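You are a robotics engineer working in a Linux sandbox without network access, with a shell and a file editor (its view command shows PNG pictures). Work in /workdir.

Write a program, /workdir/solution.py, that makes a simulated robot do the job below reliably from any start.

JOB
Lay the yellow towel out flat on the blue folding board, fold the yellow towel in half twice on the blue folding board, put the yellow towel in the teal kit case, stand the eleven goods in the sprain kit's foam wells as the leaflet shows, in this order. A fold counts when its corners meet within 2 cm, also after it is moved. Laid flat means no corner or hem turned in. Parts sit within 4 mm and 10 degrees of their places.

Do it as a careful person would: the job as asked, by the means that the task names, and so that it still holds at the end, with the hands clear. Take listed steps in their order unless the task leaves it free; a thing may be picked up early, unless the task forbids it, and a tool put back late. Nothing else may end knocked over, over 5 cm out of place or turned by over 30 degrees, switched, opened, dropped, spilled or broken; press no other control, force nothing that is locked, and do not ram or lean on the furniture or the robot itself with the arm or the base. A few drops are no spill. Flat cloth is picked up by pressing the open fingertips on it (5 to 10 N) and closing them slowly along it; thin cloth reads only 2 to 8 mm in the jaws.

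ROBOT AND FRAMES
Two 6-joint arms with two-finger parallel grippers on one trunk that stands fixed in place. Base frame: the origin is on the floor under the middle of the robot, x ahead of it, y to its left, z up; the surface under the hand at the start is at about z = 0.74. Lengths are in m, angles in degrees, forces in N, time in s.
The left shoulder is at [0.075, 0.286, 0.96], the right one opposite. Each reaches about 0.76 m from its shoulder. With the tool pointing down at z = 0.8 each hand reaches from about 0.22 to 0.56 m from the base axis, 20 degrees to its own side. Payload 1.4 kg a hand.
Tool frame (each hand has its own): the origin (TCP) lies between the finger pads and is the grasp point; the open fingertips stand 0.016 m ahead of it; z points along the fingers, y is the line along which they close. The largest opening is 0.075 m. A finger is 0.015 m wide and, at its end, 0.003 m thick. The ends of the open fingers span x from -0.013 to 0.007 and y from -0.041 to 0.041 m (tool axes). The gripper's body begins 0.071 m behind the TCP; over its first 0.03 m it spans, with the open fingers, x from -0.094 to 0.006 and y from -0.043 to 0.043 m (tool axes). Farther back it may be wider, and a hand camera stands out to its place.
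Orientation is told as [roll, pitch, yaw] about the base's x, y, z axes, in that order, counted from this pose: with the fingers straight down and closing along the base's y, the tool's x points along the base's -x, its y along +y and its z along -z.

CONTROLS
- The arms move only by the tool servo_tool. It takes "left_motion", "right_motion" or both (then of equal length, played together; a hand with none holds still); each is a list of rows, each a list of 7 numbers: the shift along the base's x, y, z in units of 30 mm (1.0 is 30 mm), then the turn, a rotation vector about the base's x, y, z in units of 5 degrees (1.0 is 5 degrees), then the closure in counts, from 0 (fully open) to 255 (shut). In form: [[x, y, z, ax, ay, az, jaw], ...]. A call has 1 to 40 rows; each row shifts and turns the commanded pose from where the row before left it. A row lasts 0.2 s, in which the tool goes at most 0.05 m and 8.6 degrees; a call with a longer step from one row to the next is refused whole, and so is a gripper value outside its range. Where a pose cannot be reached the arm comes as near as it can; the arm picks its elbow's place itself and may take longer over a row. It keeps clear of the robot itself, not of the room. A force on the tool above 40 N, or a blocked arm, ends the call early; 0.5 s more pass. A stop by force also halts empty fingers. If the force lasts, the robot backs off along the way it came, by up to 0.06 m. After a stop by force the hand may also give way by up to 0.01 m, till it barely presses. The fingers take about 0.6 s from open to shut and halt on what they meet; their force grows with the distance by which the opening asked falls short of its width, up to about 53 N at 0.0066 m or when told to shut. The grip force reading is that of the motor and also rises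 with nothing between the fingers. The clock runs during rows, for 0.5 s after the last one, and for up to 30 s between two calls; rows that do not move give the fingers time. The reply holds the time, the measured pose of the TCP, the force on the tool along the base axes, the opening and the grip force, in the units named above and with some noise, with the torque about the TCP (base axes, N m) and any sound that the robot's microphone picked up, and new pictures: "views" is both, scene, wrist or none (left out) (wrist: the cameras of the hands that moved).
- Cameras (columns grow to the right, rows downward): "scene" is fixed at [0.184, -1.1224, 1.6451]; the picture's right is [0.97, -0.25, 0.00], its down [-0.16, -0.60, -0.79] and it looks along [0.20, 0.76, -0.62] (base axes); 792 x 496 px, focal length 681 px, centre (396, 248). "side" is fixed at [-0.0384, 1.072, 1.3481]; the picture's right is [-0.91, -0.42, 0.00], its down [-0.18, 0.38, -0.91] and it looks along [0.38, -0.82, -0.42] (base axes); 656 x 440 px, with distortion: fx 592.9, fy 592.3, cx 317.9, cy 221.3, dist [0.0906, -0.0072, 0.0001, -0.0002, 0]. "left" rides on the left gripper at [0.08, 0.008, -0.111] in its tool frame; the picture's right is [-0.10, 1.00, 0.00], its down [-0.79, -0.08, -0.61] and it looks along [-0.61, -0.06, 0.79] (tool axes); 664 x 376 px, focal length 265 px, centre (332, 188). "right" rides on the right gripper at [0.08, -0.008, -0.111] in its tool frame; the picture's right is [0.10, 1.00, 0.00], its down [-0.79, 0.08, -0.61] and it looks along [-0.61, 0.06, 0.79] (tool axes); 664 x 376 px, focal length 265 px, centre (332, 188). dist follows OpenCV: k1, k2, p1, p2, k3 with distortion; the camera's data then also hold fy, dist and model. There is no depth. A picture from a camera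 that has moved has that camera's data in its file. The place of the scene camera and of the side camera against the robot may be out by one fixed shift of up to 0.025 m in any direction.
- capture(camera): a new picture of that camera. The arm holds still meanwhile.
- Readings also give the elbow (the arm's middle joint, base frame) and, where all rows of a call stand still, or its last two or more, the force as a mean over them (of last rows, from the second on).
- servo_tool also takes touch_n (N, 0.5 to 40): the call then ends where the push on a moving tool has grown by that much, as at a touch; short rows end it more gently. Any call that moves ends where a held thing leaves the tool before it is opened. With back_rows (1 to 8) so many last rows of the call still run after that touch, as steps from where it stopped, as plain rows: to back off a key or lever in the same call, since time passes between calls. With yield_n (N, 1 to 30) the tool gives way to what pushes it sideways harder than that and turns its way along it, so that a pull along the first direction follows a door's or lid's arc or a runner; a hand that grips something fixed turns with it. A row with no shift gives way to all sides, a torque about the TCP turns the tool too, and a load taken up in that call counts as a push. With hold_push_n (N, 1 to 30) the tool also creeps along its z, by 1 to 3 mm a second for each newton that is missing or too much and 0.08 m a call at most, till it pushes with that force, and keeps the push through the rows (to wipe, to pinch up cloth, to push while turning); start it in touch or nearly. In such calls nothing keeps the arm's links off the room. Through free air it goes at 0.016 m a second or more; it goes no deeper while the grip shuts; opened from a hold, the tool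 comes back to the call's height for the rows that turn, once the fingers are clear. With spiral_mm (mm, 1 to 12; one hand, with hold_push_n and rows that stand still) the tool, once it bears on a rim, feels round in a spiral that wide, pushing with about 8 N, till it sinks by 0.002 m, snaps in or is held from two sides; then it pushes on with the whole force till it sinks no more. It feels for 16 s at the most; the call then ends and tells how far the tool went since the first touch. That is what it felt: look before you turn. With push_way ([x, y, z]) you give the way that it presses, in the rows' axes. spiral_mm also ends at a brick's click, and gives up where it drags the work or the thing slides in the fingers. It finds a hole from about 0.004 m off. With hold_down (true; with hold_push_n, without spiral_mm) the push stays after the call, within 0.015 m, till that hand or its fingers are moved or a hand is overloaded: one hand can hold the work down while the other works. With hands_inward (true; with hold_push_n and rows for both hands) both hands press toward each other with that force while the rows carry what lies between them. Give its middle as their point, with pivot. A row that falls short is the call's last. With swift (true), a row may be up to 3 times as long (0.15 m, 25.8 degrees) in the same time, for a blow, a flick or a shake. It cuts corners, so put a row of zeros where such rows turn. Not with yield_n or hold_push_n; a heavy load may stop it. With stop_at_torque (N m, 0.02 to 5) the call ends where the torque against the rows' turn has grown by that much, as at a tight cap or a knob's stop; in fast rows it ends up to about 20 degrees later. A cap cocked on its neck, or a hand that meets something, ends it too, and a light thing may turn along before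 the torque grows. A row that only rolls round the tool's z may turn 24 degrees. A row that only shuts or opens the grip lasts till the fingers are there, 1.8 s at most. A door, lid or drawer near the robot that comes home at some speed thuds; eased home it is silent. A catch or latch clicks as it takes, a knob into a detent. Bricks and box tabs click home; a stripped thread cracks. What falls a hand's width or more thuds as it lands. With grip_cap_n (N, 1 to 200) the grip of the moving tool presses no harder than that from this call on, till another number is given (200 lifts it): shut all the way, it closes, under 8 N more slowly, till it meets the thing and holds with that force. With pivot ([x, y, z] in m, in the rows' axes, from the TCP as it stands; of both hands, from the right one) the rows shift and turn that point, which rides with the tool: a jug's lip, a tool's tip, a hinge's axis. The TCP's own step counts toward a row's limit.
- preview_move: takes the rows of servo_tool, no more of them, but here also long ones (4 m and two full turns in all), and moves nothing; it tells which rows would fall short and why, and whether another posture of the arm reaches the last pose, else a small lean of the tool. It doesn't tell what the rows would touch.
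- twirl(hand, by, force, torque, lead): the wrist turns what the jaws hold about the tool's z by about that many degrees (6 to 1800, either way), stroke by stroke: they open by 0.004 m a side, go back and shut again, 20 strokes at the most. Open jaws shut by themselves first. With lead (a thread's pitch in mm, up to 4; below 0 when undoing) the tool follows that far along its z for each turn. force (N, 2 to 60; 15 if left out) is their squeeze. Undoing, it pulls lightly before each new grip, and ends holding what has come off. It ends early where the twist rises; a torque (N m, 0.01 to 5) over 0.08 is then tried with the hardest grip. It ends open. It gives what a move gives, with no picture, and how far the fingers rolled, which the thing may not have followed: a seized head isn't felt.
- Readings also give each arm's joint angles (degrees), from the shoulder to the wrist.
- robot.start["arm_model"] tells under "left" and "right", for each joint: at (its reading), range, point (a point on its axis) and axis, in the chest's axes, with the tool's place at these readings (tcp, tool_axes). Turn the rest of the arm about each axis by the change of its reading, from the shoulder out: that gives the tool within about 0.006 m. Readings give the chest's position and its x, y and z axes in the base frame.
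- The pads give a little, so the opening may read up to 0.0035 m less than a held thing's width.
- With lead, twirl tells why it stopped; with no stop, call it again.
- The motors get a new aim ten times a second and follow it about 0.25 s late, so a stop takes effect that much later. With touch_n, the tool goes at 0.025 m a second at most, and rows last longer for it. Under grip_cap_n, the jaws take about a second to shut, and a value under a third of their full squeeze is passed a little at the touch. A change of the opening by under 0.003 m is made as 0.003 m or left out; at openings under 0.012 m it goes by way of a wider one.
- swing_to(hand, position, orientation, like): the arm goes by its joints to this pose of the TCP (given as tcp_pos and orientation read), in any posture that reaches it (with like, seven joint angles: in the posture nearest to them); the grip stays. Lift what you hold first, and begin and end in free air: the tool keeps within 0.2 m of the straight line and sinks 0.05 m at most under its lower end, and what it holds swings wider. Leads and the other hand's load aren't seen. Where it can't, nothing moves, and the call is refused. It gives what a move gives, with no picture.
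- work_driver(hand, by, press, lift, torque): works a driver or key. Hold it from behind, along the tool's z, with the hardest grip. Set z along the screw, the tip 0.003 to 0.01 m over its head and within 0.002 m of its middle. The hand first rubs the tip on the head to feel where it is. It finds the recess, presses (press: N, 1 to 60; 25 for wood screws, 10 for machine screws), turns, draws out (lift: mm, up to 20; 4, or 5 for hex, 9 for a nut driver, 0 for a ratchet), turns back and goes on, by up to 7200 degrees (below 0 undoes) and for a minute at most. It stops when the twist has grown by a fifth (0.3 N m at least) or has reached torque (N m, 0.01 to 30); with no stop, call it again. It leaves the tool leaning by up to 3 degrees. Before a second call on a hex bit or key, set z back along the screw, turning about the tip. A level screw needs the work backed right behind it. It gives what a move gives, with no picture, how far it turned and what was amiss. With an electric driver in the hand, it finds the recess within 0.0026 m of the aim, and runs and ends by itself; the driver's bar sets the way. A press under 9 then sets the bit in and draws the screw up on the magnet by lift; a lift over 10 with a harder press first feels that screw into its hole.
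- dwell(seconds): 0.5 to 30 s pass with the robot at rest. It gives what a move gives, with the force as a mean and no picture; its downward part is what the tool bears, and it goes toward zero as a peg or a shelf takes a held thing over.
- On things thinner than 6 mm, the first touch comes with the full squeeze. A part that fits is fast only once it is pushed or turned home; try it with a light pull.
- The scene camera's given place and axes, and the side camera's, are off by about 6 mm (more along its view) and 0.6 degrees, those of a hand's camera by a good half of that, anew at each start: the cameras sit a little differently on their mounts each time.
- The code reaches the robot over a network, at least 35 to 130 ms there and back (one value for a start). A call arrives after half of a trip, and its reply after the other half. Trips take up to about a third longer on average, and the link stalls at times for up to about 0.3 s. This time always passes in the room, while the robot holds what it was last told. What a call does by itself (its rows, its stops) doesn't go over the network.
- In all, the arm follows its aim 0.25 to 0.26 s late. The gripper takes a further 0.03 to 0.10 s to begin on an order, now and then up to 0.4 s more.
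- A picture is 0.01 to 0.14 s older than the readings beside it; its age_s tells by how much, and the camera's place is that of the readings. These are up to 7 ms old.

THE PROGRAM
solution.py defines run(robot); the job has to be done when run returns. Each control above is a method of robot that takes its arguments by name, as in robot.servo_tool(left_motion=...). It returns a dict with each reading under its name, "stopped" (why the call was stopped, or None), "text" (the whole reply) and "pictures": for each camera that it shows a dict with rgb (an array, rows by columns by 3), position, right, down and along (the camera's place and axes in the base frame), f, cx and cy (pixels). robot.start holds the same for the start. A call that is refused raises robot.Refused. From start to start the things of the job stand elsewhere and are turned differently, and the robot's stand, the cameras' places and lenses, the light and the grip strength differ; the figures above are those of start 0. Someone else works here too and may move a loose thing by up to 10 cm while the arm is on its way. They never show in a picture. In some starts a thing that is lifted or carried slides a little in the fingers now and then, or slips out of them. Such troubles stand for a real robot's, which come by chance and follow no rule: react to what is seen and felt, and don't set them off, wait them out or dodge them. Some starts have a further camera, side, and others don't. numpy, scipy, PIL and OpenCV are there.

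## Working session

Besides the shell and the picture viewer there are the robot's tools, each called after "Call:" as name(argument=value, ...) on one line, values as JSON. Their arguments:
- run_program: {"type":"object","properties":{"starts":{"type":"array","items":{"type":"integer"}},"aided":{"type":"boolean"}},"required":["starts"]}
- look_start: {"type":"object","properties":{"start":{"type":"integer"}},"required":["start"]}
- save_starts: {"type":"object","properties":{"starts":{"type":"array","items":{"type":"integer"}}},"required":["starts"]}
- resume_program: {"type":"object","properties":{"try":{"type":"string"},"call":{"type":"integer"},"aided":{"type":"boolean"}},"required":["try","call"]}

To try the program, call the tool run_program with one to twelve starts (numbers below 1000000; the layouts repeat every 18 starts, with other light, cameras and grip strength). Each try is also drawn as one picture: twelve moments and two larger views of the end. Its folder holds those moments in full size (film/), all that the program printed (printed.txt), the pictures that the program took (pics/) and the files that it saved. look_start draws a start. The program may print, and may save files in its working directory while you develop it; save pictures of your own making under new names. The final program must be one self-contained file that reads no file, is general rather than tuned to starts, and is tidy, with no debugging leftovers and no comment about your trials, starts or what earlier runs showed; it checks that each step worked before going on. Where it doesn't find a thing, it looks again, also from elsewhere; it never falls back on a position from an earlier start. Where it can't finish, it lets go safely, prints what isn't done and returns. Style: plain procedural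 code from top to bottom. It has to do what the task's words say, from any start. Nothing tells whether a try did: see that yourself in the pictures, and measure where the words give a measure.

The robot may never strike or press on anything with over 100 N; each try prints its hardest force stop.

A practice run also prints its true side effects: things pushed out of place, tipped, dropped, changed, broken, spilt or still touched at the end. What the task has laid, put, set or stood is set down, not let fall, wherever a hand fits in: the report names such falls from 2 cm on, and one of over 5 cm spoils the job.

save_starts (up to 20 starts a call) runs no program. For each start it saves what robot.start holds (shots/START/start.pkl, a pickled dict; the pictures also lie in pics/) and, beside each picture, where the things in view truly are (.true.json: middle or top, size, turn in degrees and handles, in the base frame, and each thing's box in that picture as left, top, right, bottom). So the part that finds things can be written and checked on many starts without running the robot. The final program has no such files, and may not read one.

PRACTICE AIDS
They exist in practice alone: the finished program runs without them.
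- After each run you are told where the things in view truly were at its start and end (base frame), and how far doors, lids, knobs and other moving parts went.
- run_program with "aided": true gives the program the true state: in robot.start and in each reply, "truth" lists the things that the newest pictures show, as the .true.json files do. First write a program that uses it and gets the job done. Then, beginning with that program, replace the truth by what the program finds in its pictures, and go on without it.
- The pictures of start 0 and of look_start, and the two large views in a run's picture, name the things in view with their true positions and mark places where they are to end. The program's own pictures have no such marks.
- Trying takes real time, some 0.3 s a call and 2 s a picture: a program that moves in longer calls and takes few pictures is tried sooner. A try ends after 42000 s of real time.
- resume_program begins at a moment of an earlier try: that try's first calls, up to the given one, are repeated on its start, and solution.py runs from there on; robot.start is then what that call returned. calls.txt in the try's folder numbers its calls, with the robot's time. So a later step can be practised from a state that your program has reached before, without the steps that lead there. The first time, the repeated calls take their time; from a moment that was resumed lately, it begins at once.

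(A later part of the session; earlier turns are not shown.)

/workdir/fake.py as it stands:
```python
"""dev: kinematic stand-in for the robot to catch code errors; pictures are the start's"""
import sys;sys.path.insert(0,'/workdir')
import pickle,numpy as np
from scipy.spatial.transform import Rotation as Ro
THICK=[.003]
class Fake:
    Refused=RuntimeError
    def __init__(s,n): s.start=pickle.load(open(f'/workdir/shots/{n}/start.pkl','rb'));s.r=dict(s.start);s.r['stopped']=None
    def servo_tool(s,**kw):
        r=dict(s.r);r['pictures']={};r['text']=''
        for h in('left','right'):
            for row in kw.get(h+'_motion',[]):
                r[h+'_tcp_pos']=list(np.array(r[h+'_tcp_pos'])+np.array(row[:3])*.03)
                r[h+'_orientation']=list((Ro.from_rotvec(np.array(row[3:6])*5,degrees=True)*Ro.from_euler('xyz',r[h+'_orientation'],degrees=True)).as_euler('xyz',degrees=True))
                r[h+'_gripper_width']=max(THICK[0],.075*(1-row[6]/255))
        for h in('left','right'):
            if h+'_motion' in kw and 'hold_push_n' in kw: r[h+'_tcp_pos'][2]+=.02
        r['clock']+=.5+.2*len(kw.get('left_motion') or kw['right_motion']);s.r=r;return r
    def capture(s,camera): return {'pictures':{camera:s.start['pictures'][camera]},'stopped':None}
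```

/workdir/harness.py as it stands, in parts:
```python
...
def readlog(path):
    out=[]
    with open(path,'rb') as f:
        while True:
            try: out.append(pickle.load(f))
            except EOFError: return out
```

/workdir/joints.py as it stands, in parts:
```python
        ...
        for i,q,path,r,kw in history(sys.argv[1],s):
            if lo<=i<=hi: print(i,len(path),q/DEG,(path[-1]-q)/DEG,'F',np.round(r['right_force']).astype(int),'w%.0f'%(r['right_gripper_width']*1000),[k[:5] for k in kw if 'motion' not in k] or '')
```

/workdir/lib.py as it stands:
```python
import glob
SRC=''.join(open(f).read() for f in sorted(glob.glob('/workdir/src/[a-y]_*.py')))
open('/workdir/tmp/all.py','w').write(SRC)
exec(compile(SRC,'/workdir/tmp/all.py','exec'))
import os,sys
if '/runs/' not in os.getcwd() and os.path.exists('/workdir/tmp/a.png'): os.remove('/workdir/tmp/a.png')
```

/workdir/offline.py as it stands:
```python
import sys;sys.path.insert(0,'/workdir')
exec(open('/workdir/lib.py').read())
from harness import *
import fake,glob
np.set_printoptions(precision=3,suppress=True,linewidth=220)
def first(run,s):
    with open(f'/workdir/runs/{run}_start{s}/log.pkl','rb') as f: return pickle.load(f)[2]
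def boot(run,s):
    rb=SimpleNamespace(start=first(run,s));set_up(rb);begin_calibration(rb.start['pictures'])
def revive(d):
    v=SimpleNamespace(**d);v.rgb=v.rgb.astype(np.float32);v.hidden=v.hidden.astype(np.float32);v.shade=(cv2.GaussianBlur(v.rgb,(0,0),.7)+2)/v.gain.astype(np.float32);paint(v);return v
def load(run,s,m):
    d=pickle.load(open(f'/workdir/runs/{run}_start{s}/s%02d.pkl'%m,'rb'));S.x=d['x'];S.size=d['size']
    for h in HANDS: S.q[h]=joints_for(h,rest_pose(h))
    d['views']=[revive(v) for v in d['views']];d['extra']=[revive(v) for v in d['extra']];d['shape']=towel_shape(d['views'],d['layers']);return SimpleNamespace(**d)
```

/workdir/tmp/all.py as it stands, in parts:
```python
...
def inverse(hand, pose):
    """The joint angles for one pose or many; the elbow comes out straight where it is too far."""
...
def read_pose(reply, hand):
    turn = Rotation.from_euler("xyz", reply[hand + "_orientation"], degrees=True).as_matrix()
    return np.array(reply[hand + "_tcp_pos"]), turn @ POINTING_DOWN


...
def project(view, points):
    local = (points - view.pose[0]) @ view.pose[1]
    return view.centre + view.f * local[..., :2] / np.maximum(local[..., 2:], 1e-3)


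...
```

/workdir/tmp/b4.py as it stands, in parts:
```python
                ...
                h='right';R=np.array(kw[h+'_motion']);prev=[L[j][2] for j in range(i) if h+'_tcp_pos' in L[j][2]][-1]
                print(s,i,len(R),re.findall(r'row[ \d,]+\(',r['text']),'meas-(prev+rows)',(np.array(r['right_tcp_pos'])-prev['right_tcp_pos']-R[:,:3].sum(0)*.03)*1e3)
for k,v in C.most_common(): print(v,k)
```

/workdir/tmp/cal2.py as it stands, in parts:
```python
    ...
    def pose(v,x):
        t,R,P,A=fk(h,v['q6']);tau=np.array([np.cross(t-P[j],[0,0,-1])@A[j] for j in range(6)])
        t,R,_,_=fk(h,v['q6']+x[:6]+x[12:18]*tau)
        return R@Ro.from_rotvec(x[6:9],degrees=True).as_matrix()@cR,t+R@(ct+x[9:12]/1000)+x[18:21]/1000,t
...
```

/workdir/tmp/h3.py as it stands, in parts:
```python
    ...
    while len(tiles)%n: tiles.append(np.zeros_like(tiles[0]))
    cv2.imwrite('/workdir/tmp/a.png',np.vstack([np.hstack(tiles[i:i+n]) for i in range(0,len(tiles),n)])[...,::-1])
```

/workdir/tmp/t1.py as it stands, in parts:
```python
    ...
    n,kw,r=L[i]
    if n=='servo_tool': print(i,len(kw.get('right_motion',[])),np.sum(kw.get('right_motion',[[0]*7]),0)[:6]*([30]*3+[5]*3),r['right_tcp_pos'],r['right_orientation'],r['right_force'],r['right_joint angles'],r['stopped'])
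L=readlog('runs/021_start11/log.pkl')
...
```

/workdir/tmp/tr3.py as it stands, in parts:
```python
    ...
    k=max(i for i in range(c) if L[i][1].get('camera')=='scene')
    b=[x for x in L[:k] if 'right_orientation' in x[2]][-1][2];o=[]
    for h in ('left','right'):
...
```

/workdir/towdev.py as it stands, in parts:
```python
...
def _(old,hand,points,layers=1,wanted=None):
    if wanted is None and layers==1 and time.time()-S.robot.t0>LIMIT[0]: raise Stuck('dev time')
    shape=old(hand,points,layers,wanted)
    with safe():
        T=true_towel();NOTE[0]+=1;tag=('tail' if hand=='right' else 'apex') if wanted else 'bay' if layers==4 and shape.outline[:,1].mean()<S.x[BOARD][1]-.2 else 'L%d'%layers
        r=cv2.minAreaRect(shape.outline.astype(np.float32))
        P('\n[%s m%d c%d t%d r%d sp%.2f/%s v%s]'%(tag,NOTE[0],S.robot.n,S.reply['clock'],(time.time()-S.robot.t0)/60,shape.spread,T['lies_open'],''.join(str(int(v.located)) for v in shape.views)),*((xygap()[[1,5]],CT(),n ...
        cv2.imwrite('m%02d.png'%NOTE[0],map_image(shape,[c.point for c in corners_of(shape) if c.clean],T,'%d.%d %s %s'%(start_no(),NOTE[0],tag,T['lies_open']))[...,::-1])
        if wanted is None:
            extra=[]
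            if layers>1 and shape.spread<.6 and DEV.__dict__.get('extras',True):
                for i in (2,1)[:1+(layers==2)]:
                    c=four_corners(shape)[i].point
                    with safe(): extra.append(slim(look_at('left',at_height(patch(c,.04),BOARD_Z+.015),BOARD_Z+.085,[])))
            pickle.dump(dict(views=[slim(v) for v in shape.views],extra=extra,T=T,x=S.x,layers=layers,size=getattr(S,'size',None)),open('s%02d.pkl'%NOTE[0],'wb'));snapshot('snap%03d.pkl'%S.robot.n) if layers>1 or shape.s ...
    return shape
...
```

View /workdir/runs/026_start31/film.png

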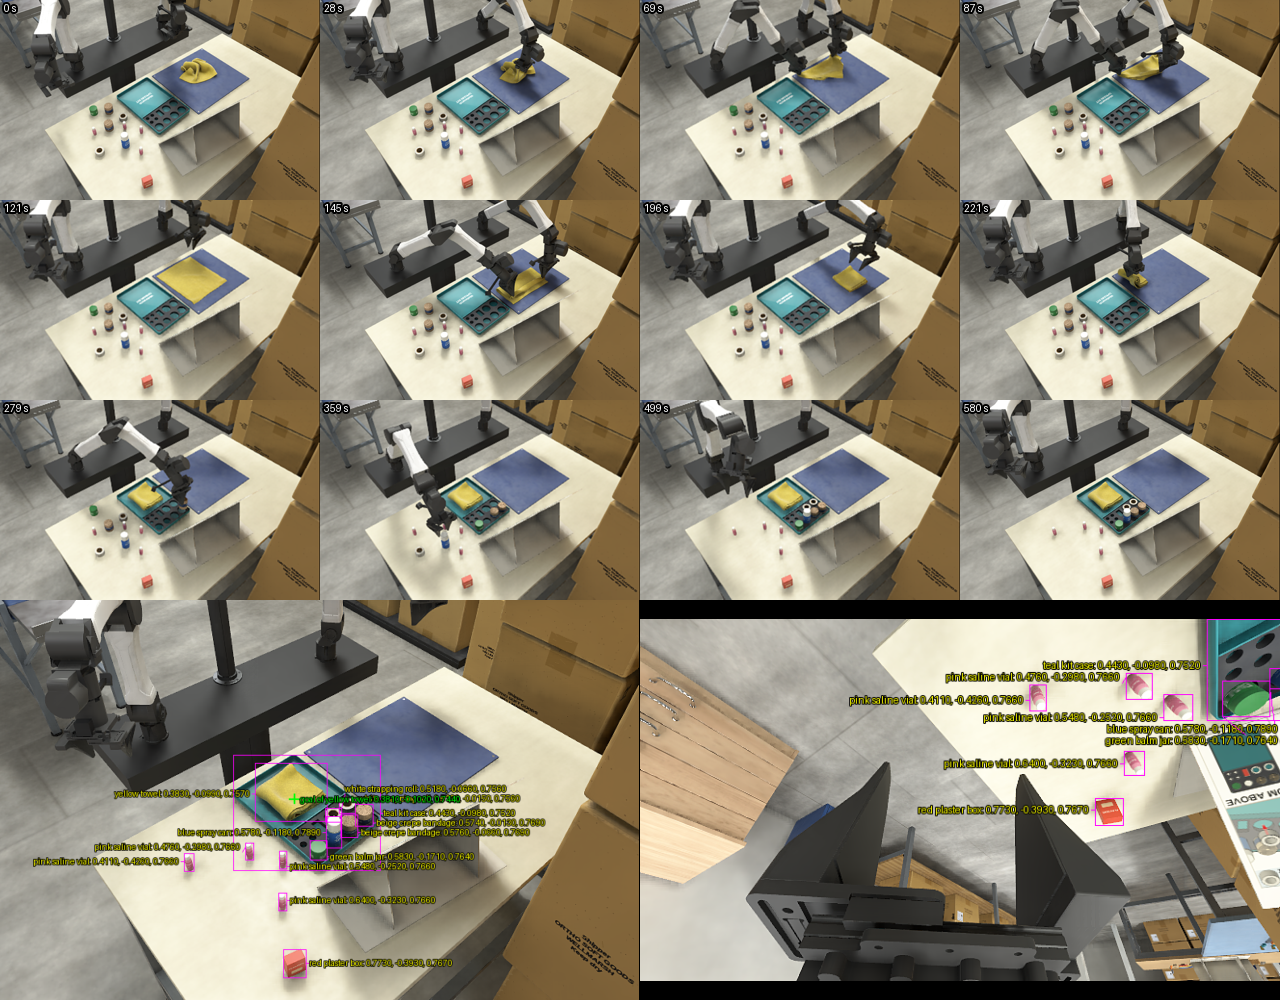

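```bash
cd /workdir; cat harness.py | head -60; cat > tmp/b1.py <<'E'
import sys;sys.path.insert(0,'/workdir')
from offline import *
boot('026',31)
log=readlog('/workdir/runs/026_start31/log.pkl') if 'readlog' in globals() else None
print(len(log))
for i,e in enumerate(log):
    if 232<=i<=250 and e[0]!='capture':
        r=e[2];q=inverse('right',read_pose(r,'right'))/DEG
        print(i,e[0],r['right_tcp_pos'],r['right_orientation'],r['right_joint angles'],q.round(1),r['right_elbow'],r['right_force'])
tiles=[]
for n in (33,34,37,39,41,42):
    d=pickle.load(open('/workdir/runs/026_start31/g%03d.pkl'%n,'rb'));v=SimpleNamespace(**d['view']);im=v.rgb.copy()
    for t in d['T']:
        if 'centre' in t:
            uv=project(v,np.array(t['centre']));cv2.circle(im,tuple(np.clip(uv,-99,999).astype(int).tolist()),4,(0,255,0),-1)
    cv2.putText(im,'%d %s %s'%(n,v.located,v.pose[0].round(3)),(3,14),0,.5,(255,0,0));tiles.append(im)
cv2.imwrite('/workdir/tmp/a.png',np.vstack([np.hstack(tiles[i:i+2]) for i in range(0,6,2)])[...,::-1])
E
python3 tmp/b1.py
```

```text
import pickle,time,json
class Rec:
    """dev only: logs calls"""
    def __init__(s,robot):
        s.r=robot;s.start=robot.start;s.Refused=robot.Refused;s.n=0;s.f=open('log.pkl','wb');pickle.dump(('start',{},robot.start),s.f);s.t0=time.time();s.truth=robot.start.get('truth')
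    def __getattr__(s,name):
        def call(**kw):
            r=getattr(s.r,name)(**kw);s.n+=1
            q=dict(r);q['real']=time.time()-s.t0
            if r.get('truth'): s.truth=r['truth']
            pickle.dump((name,kw,q),s.f);s.f.flush()
            if r.get('stopped'): print('   call',s.n,'stopped:',r['stopped'])
            return r
        return call
def readlog(path):
    out=[]
    with open(path,'rb') as f:
        while True:
            try: out.append(pickle.load(f))
            except EOFError: return out
253
233 servo_tool [0.7768, -0.388, 0.8625] [1.6, -62.7, -16.4] [-5.4, 77.8, 0.0, 26.7, 13.0, 98.2, 5.1] [ -5.4  77.8 -63.2  13.   -8.1   5.1] [0.337, -0.3261, 1.016] [6.8, -0.5, 0.3]
234 servo_tool [0.767, -0.3894, 0.7984] [0.2, -60.6, -14.6] [-5.7, 79.6, 0.0, 36.1, 4.0, 97.6, 4.4] [ -5.7  79.5 -53.6   3.8  -7.5   4.4] [0.3381, -0.3279, 1.0068] [-5.6, 1.0, 1.9]
236 servo_tool [0.5022, -0.3975, 1.0702] [-0.9, -37.5, -54.4] [-5.9, 28.2, 0.0, 51.6, 74.0, 117.8, 42.2] [ -5.9  28.2 -38.4  73.9 -27.8  42.2] [0.2039, -0.3151, 1.1931] [0.7, -1.2, -1.5]
238 servo_tool [0.5519, -0.3998, 1.078] [1.4, -35.8, -10.9] [-12.1, 37.5, 0.0, 35.4, 71.3, 87.9, -0.9] [-12.1  37.4 -54.4  71.2   2.1  -1. ] [0.2368, -0.3379, 1.169] [-3.6, 2.2, -1.1]
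240 servo_tool [0.7666, -0.395, 0.8123] [1.7, -62.7, -12.3] [-7.1, 75.7, 0.0, 42.7, -1.0, 92.9, 2.4] [ -7.1  75.6 -47.2  -1.1  -2.9   2.4] [0.334, -0.3341, 1.025] [-8.7, 0.2, 1.4]
242 servo_tool [0.645, -0.4107, 0.9458] [1.8, -43.6, -10.7] [-11.3, 45.9, 0.0, 56.5, 34.0, 87.8, -0.4] [-11.3  45.9 -33.5  34.1   2.2  -0.4] [0.265, -0.3411, 1.144] [-9.6, 1.8, -2.4]
244 servo_tool [0.7755, -0.394, 0.821] [2.0, -63.8, -11.0] [-7.3, 77.8, 0.0, 37.2, 1.1, 91.3, 1.6] [ -7.3  77.8 -52.8   1.2  -1.3   1.6] [0.3361, -0.3352, 1.0161] [-5.1, -0.9, 1.3]
246 servo_tool [0.5941, -0.2727, 0.9681] [2.9, -35.2, 11.3] [0.9, 38.5, 0.0, 59.9, 47.3, 81.2, -8.6] [  0.9  38.5 -30.1  47.3   8.9  -8.6] [0.2438, -0.2971, 1.167] [-8.7, 0.6, -2.6]
248 servo_tool [0.779, -0.3934, 0.8219] [0.2, -66.2, -17.3] [-5.2, 78.5, 0.0, 37.5, -1.7, 100.9, 4.9] [ -5.2  78.6 -52.8  -1.5 -10.8   4.9] [0.338, -0.3251, 1.013] [-0.7, -0.3, 3.2]
250 servo_tool [0.5156, -0.5505, 1.0431] [1.1, -35.0, -33.1] [-28.6, 39.2, 0.0, 41.1, 64.7, 91.5, 3.7] [-28.6  39.2 -48.9  64.7  -1.5   3.6] [0.2241, -0.389, 1.165] [-3.5, 2.1, -3.0]
```

View /workdir/tmp/a.png

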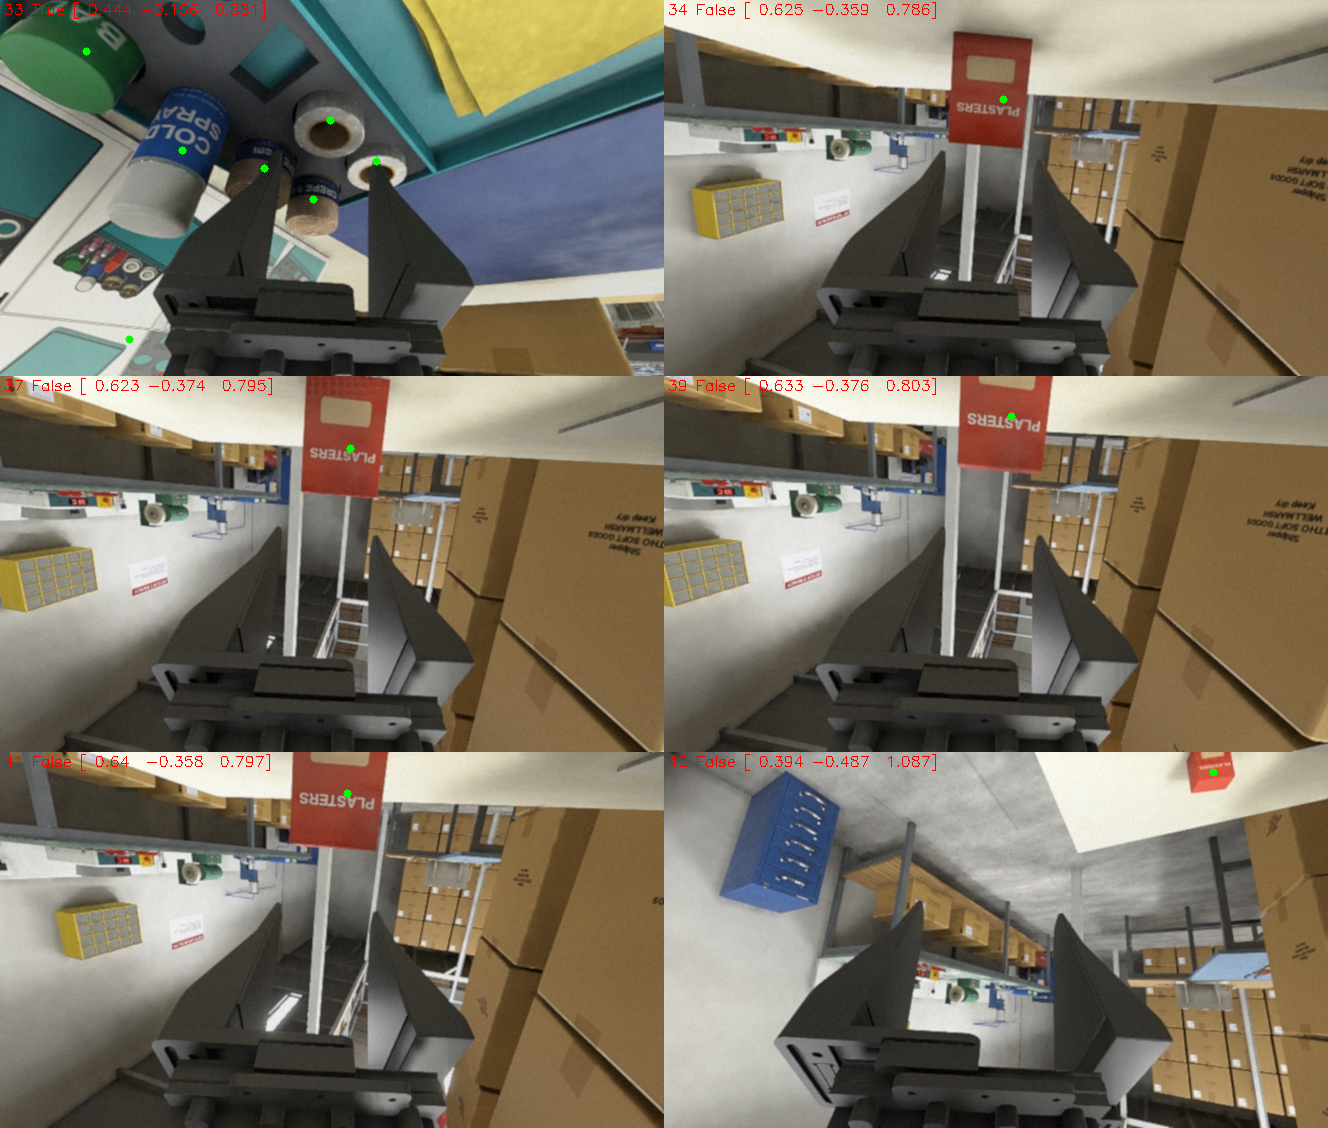

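```bash
cd /workdir; cat src/f_goods_sight.py; cat gl.py | head -40
```

```text
# -------------------------------------------------------------------------------------- seeing the goods
# A good has a kind, a foot (the middle of its underside) and axes, of which z runs from its foot to its top.
# Its pose is found by moving a coloured model of it until that covers the most pixels of the same colours.

# Each kind's profile from the middle of its foot to that of its top: share of its width, height, colour so far.
PROFILES = {
    "bandage": [(0.89, 0, "beige"), (0.99, 0.003, "beige"), (0.98, 0.0153, "beige"), (0.98, 0.0342, "navy"),
                (0.98, 0.048, "beige"), (0.88, 0.05, "beige"), (0, 0.05, "beige")],
    "jar": [(0.93, 0, "green"), (0.99, 0.002, "green"), (0.97, 0.0395, "green"), (0, 0.041, "green")],
    "can": [(1.01, 0.0035, "white"), (1.01, 0.0638, "blue"), (0.9, 0.087, "white"), (0, 0.09, "white")],
    "roll": [(0.65, 0, "brown"), (1, 0, "white"), (1, 0.024, "grey"), (0.65, 0.025, "white"), (0, 0.025, "brown")],
    "box": [(0.98, 0, "red"), (0.97, 0.0548, "red"), (0, 0.055, "red")],
    "vial": [(0.9, 0, "pink"), (1.02, 0.012, "pink"), (1, 0.034, "pink"), (0.85, 0.0415, "pink"),
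             (0.64, 0.051, "white"), (0, 0.052, "white")],
}
TOWEL_TOP = 0.775
MAIN_COLOUR = {"bandage": "beige", "jar": "green", "can": "blue", "roll": "brown", "box": "red", "vial": "pink"}

# Each colour's ranges of warmth, coolness and light, the mix of red, green and blue that measures it, and its weight.
COLOURS = {
    "beige": ((0.08, 0.26), (-0.22, -0.06), (0.12, 1.1), (1, 0, -1), 1),
    "navy": ((-0.7, 0.05), (0.22, 0.9), (0.0, 0.4), (-1, 0, 1), 0.7),
    "green": ((-2, -0.07), (-1.2, -0.03), (0.08, 1.1), (-0.5, 1, -0.5), 1),
    "blue": ((-2, -0.3), (0.38, 1.5), (0.08, 0.8), (0, -1, 1), 1),
    "brown": ((0.1, 0.6), (-0.9, -0.18), (0.0, 0.6), (1, 0, -0.9), 1),
    "red": ((0.45, 2), (-0.6, 0.06), (0.05, 0.9), (1, -1, 0), 1),
    "pink": ((0.2, 0.85), (0.08, 0.5), (0.1, 1.1), (1, -1, 0), 1),
    "white": ((-0.08, 0.04), (0.03, 0.11), (0.25, 2), None, 0.3),
    "grey": ((-0.15, 0.06), (-0.05, 0.115), (0.15, 0.76), None, 0.3),
}


def half_size(kind):
    radius, height = GOODS[kind]
    return np.r_[BOX_HALF if kind == "box" else (radius, radius), height / 2]


def girth(kind, angles):
    """Points round a good's cross-section."""
    around = direction(angles)
    return around / (np.abs(around).max(-1, keepdims=True) if kind == "box" else 1) * half_size(kind)[:2]


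def outline_points(kind):
    """Points round a good's foot and top, in its axes."""
    return np.vstack([at_height(girth(kind, np.arange(16) * np.pi / 8), z) for z in (0.0, GOODS[kind][1])])


def middle_of(good):
    return good.foot + good.axes[:, 2] * GOODS[good.kind][1] / 2


@cache
def surface(kind, step):
    """For each part of a good its colour, points all over it, and the outward area that each point stands for."""
    parts, start = [], np.zeros(2)
    for *end, colour in PROFILES[kind]:
        size = half_size(kind)[:2].mean()
        count = int(np.pi * (start[0] + end[0]) * size * norm((end - start) * [size, 1]) / step ** 2) + 8
        along, angles = (np.arange(count)[:, None] + 0.5) / count, np.arange(count) * 2.39996
        points, beside, ahead = (at_height(spot[:, :1] * girth(kind, angles + turn), spot[:, 1])
                                 for shift, turn in ((0, 0), (0, 1e-4), (1e-4, 0))
                                 for spot in [start + (along + shift) * (end - start)])
        areas = np.cross(beside - points, ahead - points) * 2e8 * np.pi / count
        parts.append((colour, points, areas * COLOURS[colour][4]))
        start = np.array(end)
    return parts


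def pixels_in(view, colour):
    ranges = zip((view.warm, view.cool, view.light), COLOURS[colour])
    return np.all([(values > low) & (values < high) for values, (low, high) in ranges], 0)


def hulls_of(mask):
    filled = mask.astype(np.uint8)
    for outline in cv2.findContours(filled, cv2.RETR_EXTERNAL, cv2.CHAIN_APPROX_SIMPLE)[0]:
        cv2.fillConvexPoly(filled, cv2.convexHull(outline), 1)
    return filled > 0


def likeness(view, colour):
    """From 1 where a picture shows a colour to -1 where it does not, passing 0 halfway across each edge."""
    if colour not in view.likeness:
        own, mix = pixels_in(view, colour), COLOURS[colour][3]
        if colour == "brown":
            own = hulls_of(own | grow(own, 8) & (view.light < 0.2) & (view.cool < -0.01) & (view.warm > -0.02))
        like = 2.0 * own - 1
        if mix:
            amount = view.shade @ np.float32(mix)
            peak = cv2.dilate(amount * own, np.ones((7, 7)))
            like = np.where(own & grow(own, -2), 1, np.clip(4 * amount / np.maximum(peak, 1e-6) - 2, -1, 1))
            like[(peak <= 0) | (amount > 1.3 * peak)] = -1
        like, haze = (cv2.GaussianBlur(like.astype(np.float32), (0, 0), blur) for blur in (0.8, 3))
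        view.likeness[colour] = np.dstack([like, np.ones_like(like), like - haze])
    return view.likeness[colour]


def covered_by(view, goods, margin):
    return grow(np.any([np.zeros(view.hidden.shape)] + [silhouette(view, good) for good in goods], 0), margin)


def evidence(view, good):
    """What a picture tells about each of a good's colours, leaving out what other goods hide or mimic."""
    others = [other for other in S.goods if other is not good]
    before = [other for other in others if norm(middle_of(other) - view.pose[0]) < norm(middle_of(good) - view.pose[0])]
    alike = covered_by(view, [other for other in others if other.kind == good.kind], 2) & ~covered_by(view, [good], -2)
    free = ~covered_by(view, before, 2) & ~alike & (view.hidden == 0)
    free[[0, -1]] = free[:, [0, -1]] = False
    return {colour: likeness(view, colour) * free[..., None] for *_, colour in PROFILES[good.kind]}


def coverage(good, feet, axes, view, maps, step):
    """For many poses: the pixels that agree less those that don't, those seen, the edges that agree, all pixels."""
    totals = np.zeros((len(feet), 4))
    sunk = FOAM_Z if outside_box(to_frame(S.x[CASE], good.foot), CASE_HALF) < 0 else 0
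    cameras, alongs = ((view.pose[0] - feet)[:, None] @ axes)[:, 0], view.pose[1][:, 2] @ axes
    for colour, points, areas in surface(good.kind, step):
        facing = np.maximum(cameras @ areas.T - (points * areas).sum(1), 0)
        points, facing = points[facing.any(0)], facing[:, facing.any(0)]
        spots = feet[:, None] + points @ axes.transpose(0, 2, 1)
        depths = np.maximum(alongs @ points.T - (cameras * alongs).sum(1, keepdims=True), 0.03)
        pixels = facing * view.f ** 2 / depths ** 3 * np.clip((spots[..., 2] - sunk) / 0.002 + 0.5, 0, 1)
        totals += np.c_[(pixels[:, None] @ sample(maps[colour], project(view, spots)))[:, 0], pixels.sum(1)]
    return totals


def agreement(good, view):
    """What share of a good is in a picture's sight, and how well that matches the picture."""
    totals = coverage(good, good.foot[None], good.axes[None], view, evidence(view, good), 0.004)[0]
    return totals[1] / (totals[3] + 1e-6), totals[0] / (totals[1] + 0.05 * totals[3] + 1e-6)


def fit_good(good, views, shifts, turns=(), pivot=None):
    """Where pictures show a good, given some likely shifts and turns about a pivot, and how well it matches there."""
    freedoms = np.array([np.r_[shift, 0, 0, 0] for shift in shifts] + [np.r_[0, 0, 0, turn] for turn in turns])
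    maps, pivot = [evidence(view, good) for view in views], middle_of(good) if pivot is None else pivot
    mean, root, chance = np.zeros(len(freedoms)), np.eye(len(freedoms)), np.random.default_rng(0)
    step = 0.0012 * 1.5 ** int(np.log(max(min(norm(good.foot - view.pose[0]) for view in views) / 0.15, 1)) / 0.4)

    def judge(amounts, step):
        moves = amounts @ freedoms
        turn = Rotation.from_rotvec(moves[:, 3:]).as_matrix()
        feet, axes = pivot + moves[:, :3] + turn @ (good.foot - pivot), turn @ good.axes
        return feet, axes, np.array([coverage(good, feet, axes, *each, step) for each in zip(views, maps)])

    for rounds in range(12):
        steps = chance.normal(size=(8 * len(mean) + 8, len(mean))) @ root
        trials = mean + np.vstack([steps, -steps])
        totals = judge(trials, step * (2 if rounds < 6 else 1))[2]
        scores = totals @ ([1, 0, 0.5, 0] if rounds < 3 else [0.1, 0, 2, 0])
        scores = (scores / (0.2 * np.sqrt(totals[..., 3].mean(1, keepdims=True)) + 1)).sum(0)
        best = trials[np.argsort(2.5 * np.log1p(trials ** 2 / 4).sum(1) - scores)[:len(trials) // 5]]
        root = np.linalg.cholesky(0.25 * root.T @ root + 0.75 * (best - mean).T @ (best - mean) / len(best)).T
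        mean = best.mean(0)
    feet, axes, totals = judge(mean[None], step)
    shares = totals[:, 0] / (totals[:, 0, 3:] + 1e-6)
    return SimpleNamespace(kind=good.kind, foot=feet[0], axes=axes[0], shown=shares[:, 1].max(),
                           match=shares[:, 0].sum() / (shares[:, 1].sum() + 0.05))


def ground_under(points):
    """The height of the table, the board, the case or the towel in it."""
    local = to_frame(S.x[CASE], points)
    outside = outside_box(local, CASE_HALF)
    ground = np.where(outside_box(to_frame(S.x[BOARD], points), BOARD_HALF) < 0.003, BOARD_Z, TABLE_Z)
    ground = np.where(outside < 0.003, np.where(outside > -0.007, RIM_Z, FOAM_Z), ground)
    return np.where(outside_box(local - BAY_MIDDLE, BAY_HALF) < -0.015, TOWEL_TOP, ground)


def resting(kind, xy, heading, lying):
    """A good that stands at a spot (0), or lies there on its broad (1) or narrow (2) side, its top toward a heading."""
    axes, half = rot_z(heading) @ rot_y((lying > 0) * np.pi / 2) @ rot_z((lying == 1) * np.pi / 2), half_size(kind)
    middle = at_height(xy, ground_under(xy) + half[2 - lying])
    return SimpleNamespace(kind=kind, foot=middle - half[2] * axes[:, 2], axes=axes)


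def posture_of(good):
    lying = 2 - np.abs(good.axes[2]).argmax()
    return lying if good.kind == "box" else min(lying, 1)


def stands(good):
    return good.axes[2, 2] > np.cos(8 * DEG)


def fit_resting(good, view, spread, turn):
    """Where a picture shows a good that keeps its posture on level ground."""
    turns = [turn * UP] * (good.kind == "box" or not stands(good))
    seen = fit_good(good, [view], np.diag([spread, spread, 0.0007]), turns)
    seen.foot[2], seen.distance = good.foot[2], norm(middle_of(seen) - view.pose[0])
    return seen


def stands_out(good, view):
    """Whether a good shows against the table, the board or the case, unlike a picture or a thing in the room."""
    body = silhouette(view, good)
    around = grow(body, 7) & ~grow(body, 3) & ~covered_by(view, S.goods, 2) & (view.hidden == 0)
    table = (np.abs(view.warm) < 0.05) & (np.abs(view.cool + 0.01) < 0.04) & (view.light > 0.45)
    return (pixels_in(view, MAIN_COLOUR[good.kind])[around].sum() < 0.3 * around.sum()
            and (ground_under(middle_of(good)) > TABLE_Z or table[around].sum() > 0.35 * around.sum()))


def best_posture(kind, view, uv, postures):
    """The good that best explains a picture round a pixel, of those that rest in one of these ways."""
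    seen = []
    for lying in postures:
        level = half_size(kind)[2 - lying] * (2 if kind == "roll" and not lying else 1)
        xy = on_level(view, uv, ground_under(on_level(view, uv, TABLE_Z + level)) + level)[:2]
        headings = np.arange(3 if kind == "box" else 6 if lying else 1) * np.pi / 3
        seen += [fit_resting(resting(kind, xy, heading, lying), view, 0.007, 0.5) for heading in headings]
    return max(seen, key=lambda good: good.match)


def doubt_posture(good, seen, view):
    """Where a good matches a picture poorly, the other way of resting that matches it clearly better, if any."""
    if seen.match < (0.86 if good.kind == "box" else 0.68):
        goods, now = S.goods, posture_of(good)
        forget(good)
        other = best_posture(good.kind, view, project(view, middle_of(seen)),
                             [lying for lying in range(3 if good.kind == "box" else 2) if lying != now])
        S.goods = goods
        return other if other.match > max(seen.match + 0.09, 0.45) and other.shown > 0.6 else None


def good_in_patch(view, kind, uv, may_lie):
    """The standing or lying good that best explains a patch of its main colour, if there is one."""
    radius, height = GOODS[kind]
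    spot = on_level(view, uv.mean(0), TABLE_Z + height / 2)
    area = len(uv) * (norm(spot - view.pose[0]) / view.f) ** 2 / (2 * radius * (0.008 if kind == "roll" else height))
    if norm(spot - view.pose[0]) > 0.65 or not 0.05 < area < 8 or outside_box(spot[:2] - [0.48, -0.05], [0.4, 0.65]) > 0:
        return None
    seen = best_posture(kind, view, uv.mean(0), [0])
    seen = may_lie and doubt_posture(seen, seen, view) or seen
    return seen if seen.match > 0.35 and seen.shown > 0.6 and stands_out(seen, view) else None


def forget(good):
    S.goods = [other for other in S.goods if other is not good]


def see_goods(view, fallen=()):
    """Bring the loose goods up to date with a picture: move those it shows, drop those it lacks, add new ones."""
    for good in sorted(S.goods, key=lambda good: norm(good.foot - view.pose[0])):
        distance = norm(middle_of(good) - view.pose[0])
        if good.well is None and distance < max(1.5 * good.distance, 0.3) and agreement(good, view)[0] > 0.4:
            seen = fit_resting(good, view, 0.005 + 0.01 * distance, 0.15)
            other = doubt_posture(good, seen, view) if norm((good.foot - tip_of("right"))[:2]) < 0.04 else None
            if other or seen.match < 0.3 and seen.shown > 0.5:
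                forget(good)
                S.goods += [SimpleNamespace(well=None, shifted=False, **vars(other))] if other else []
            elif seen.match > 0.3 and distance < max(good.distance, 0.2):
                vars(good).update(vars(seen))
    for kind, colour in MAIN_COLOUR.items():
        own = pixels_in(view, colour) & ~view.yellow & (view.hidden == 0) & ~covered_by(view, S.goods, 5)
        patches, count = ndimage.label(grow(grow(grow(own, -1), 5 if kind == "bandage" else 3), -1))
        for label in np.flatnonzero(np.bincount(patches.ravel())[1:] > 12) + 1:
            seen = good_in_patch(view, kind, pixels_of(patches == label), kind in fallen)
            if seen and all(norm(middle_of(good) - middle_of(seen)) > 0.018 + 0.02 * seen.distance for good in S.goods):
                S.goods.append(SimpleNamespace(well=None, shifted=False, **vars(seen)))
# offline access to the goods pictures of a run
exec(open('/workdir/offline.py').read())
def recs(run,s,tag=None):
    for f in sorted(glob.glob(f'/workdir/runs/{run}_start{s}/g*.pkl')):
        d=SimpleNamespace(**pickle.load(open(f,'rb')));d.n=int(f[-7:-4])
        if tag is None or d.tag in tag.split(): yield d
def crop(d,point,half,size=200,img=None):
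    v=SimpleNamespace(**d.view) if isinstance(d.view,dict) else d.view;uv=project(v,point);r=max(half*v.f/norm(point-v.pose[0]),12)
    return cv2.resize(cv2.getRectSubPix((v.rgb if img is None else img).astype(np.float32),(int(2*r),int(2*r)),tuple((uv-.5).tolist())),(size,size),interpolation=cv2.INTER_CUBIC).clip(0,255).astype(np.uint8)
def sheet(ims,cols):
    ims=ims+[ims[0]*0]*(-len(ims)%cols);cv2.imwrite('/workdir/tmp/a.png',np.vstack([np.hstack(ims[i:i+cols]) for i in range(0,len(ims),cols)])[...,::-1])
STARTS22=[0,1,2,3,4,6,7,9,10,14,16,17]
def truths(d,case=[None]):
    """true goods of a record in my frame"""
    c=[t for t in d.T if t['name']=='teal kit case' and 'centre' in t]
    if c: case[0]=np.array(c[0]['centre'][:2])
    out=[]
    for t in d.T:
        k=t['name'].split()[-1]
        if k in GOODS and case[0] is not None:
            p=at_height(from_frame(np.r_[d.x[CASE][:2],d.x[BOARD][2]],np.array(t['centre'][:2])-case[0]),t['centre'][2])
            out.append(SimpleNamespace(kind=k,foot=p-GOODS[k][1]/2*UP,axes=rot_z((t['yaw']+90)*DEG+d.x[BOARD][2]),tilt=t['tilt'],centre=p,t=t))
    return out
```

```bash
cd /workdir && ls && wc -l src/*.py
```

```text
__pycache__
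brief.py
calls.py
carrydev.py
dev.py
devlib.py
fake.py
gl.py
gooddev.py
harness.py
joints.py
lib.py
maps.py
offline.py
pics
runs
shots
solution.py
src
start0
tb.py
tile.py
tmp
towdev.py
viz.py
   262 src/a_core.py
   452 src/b_sight.py
   351 src/c_move.py
   141 src/d_cloth_sight.py
   425 src/e_towel.py
   262 src/f_goods_sight.py
   441 src/g_goods.py
    28 src/h_run.py
  2362 total
```

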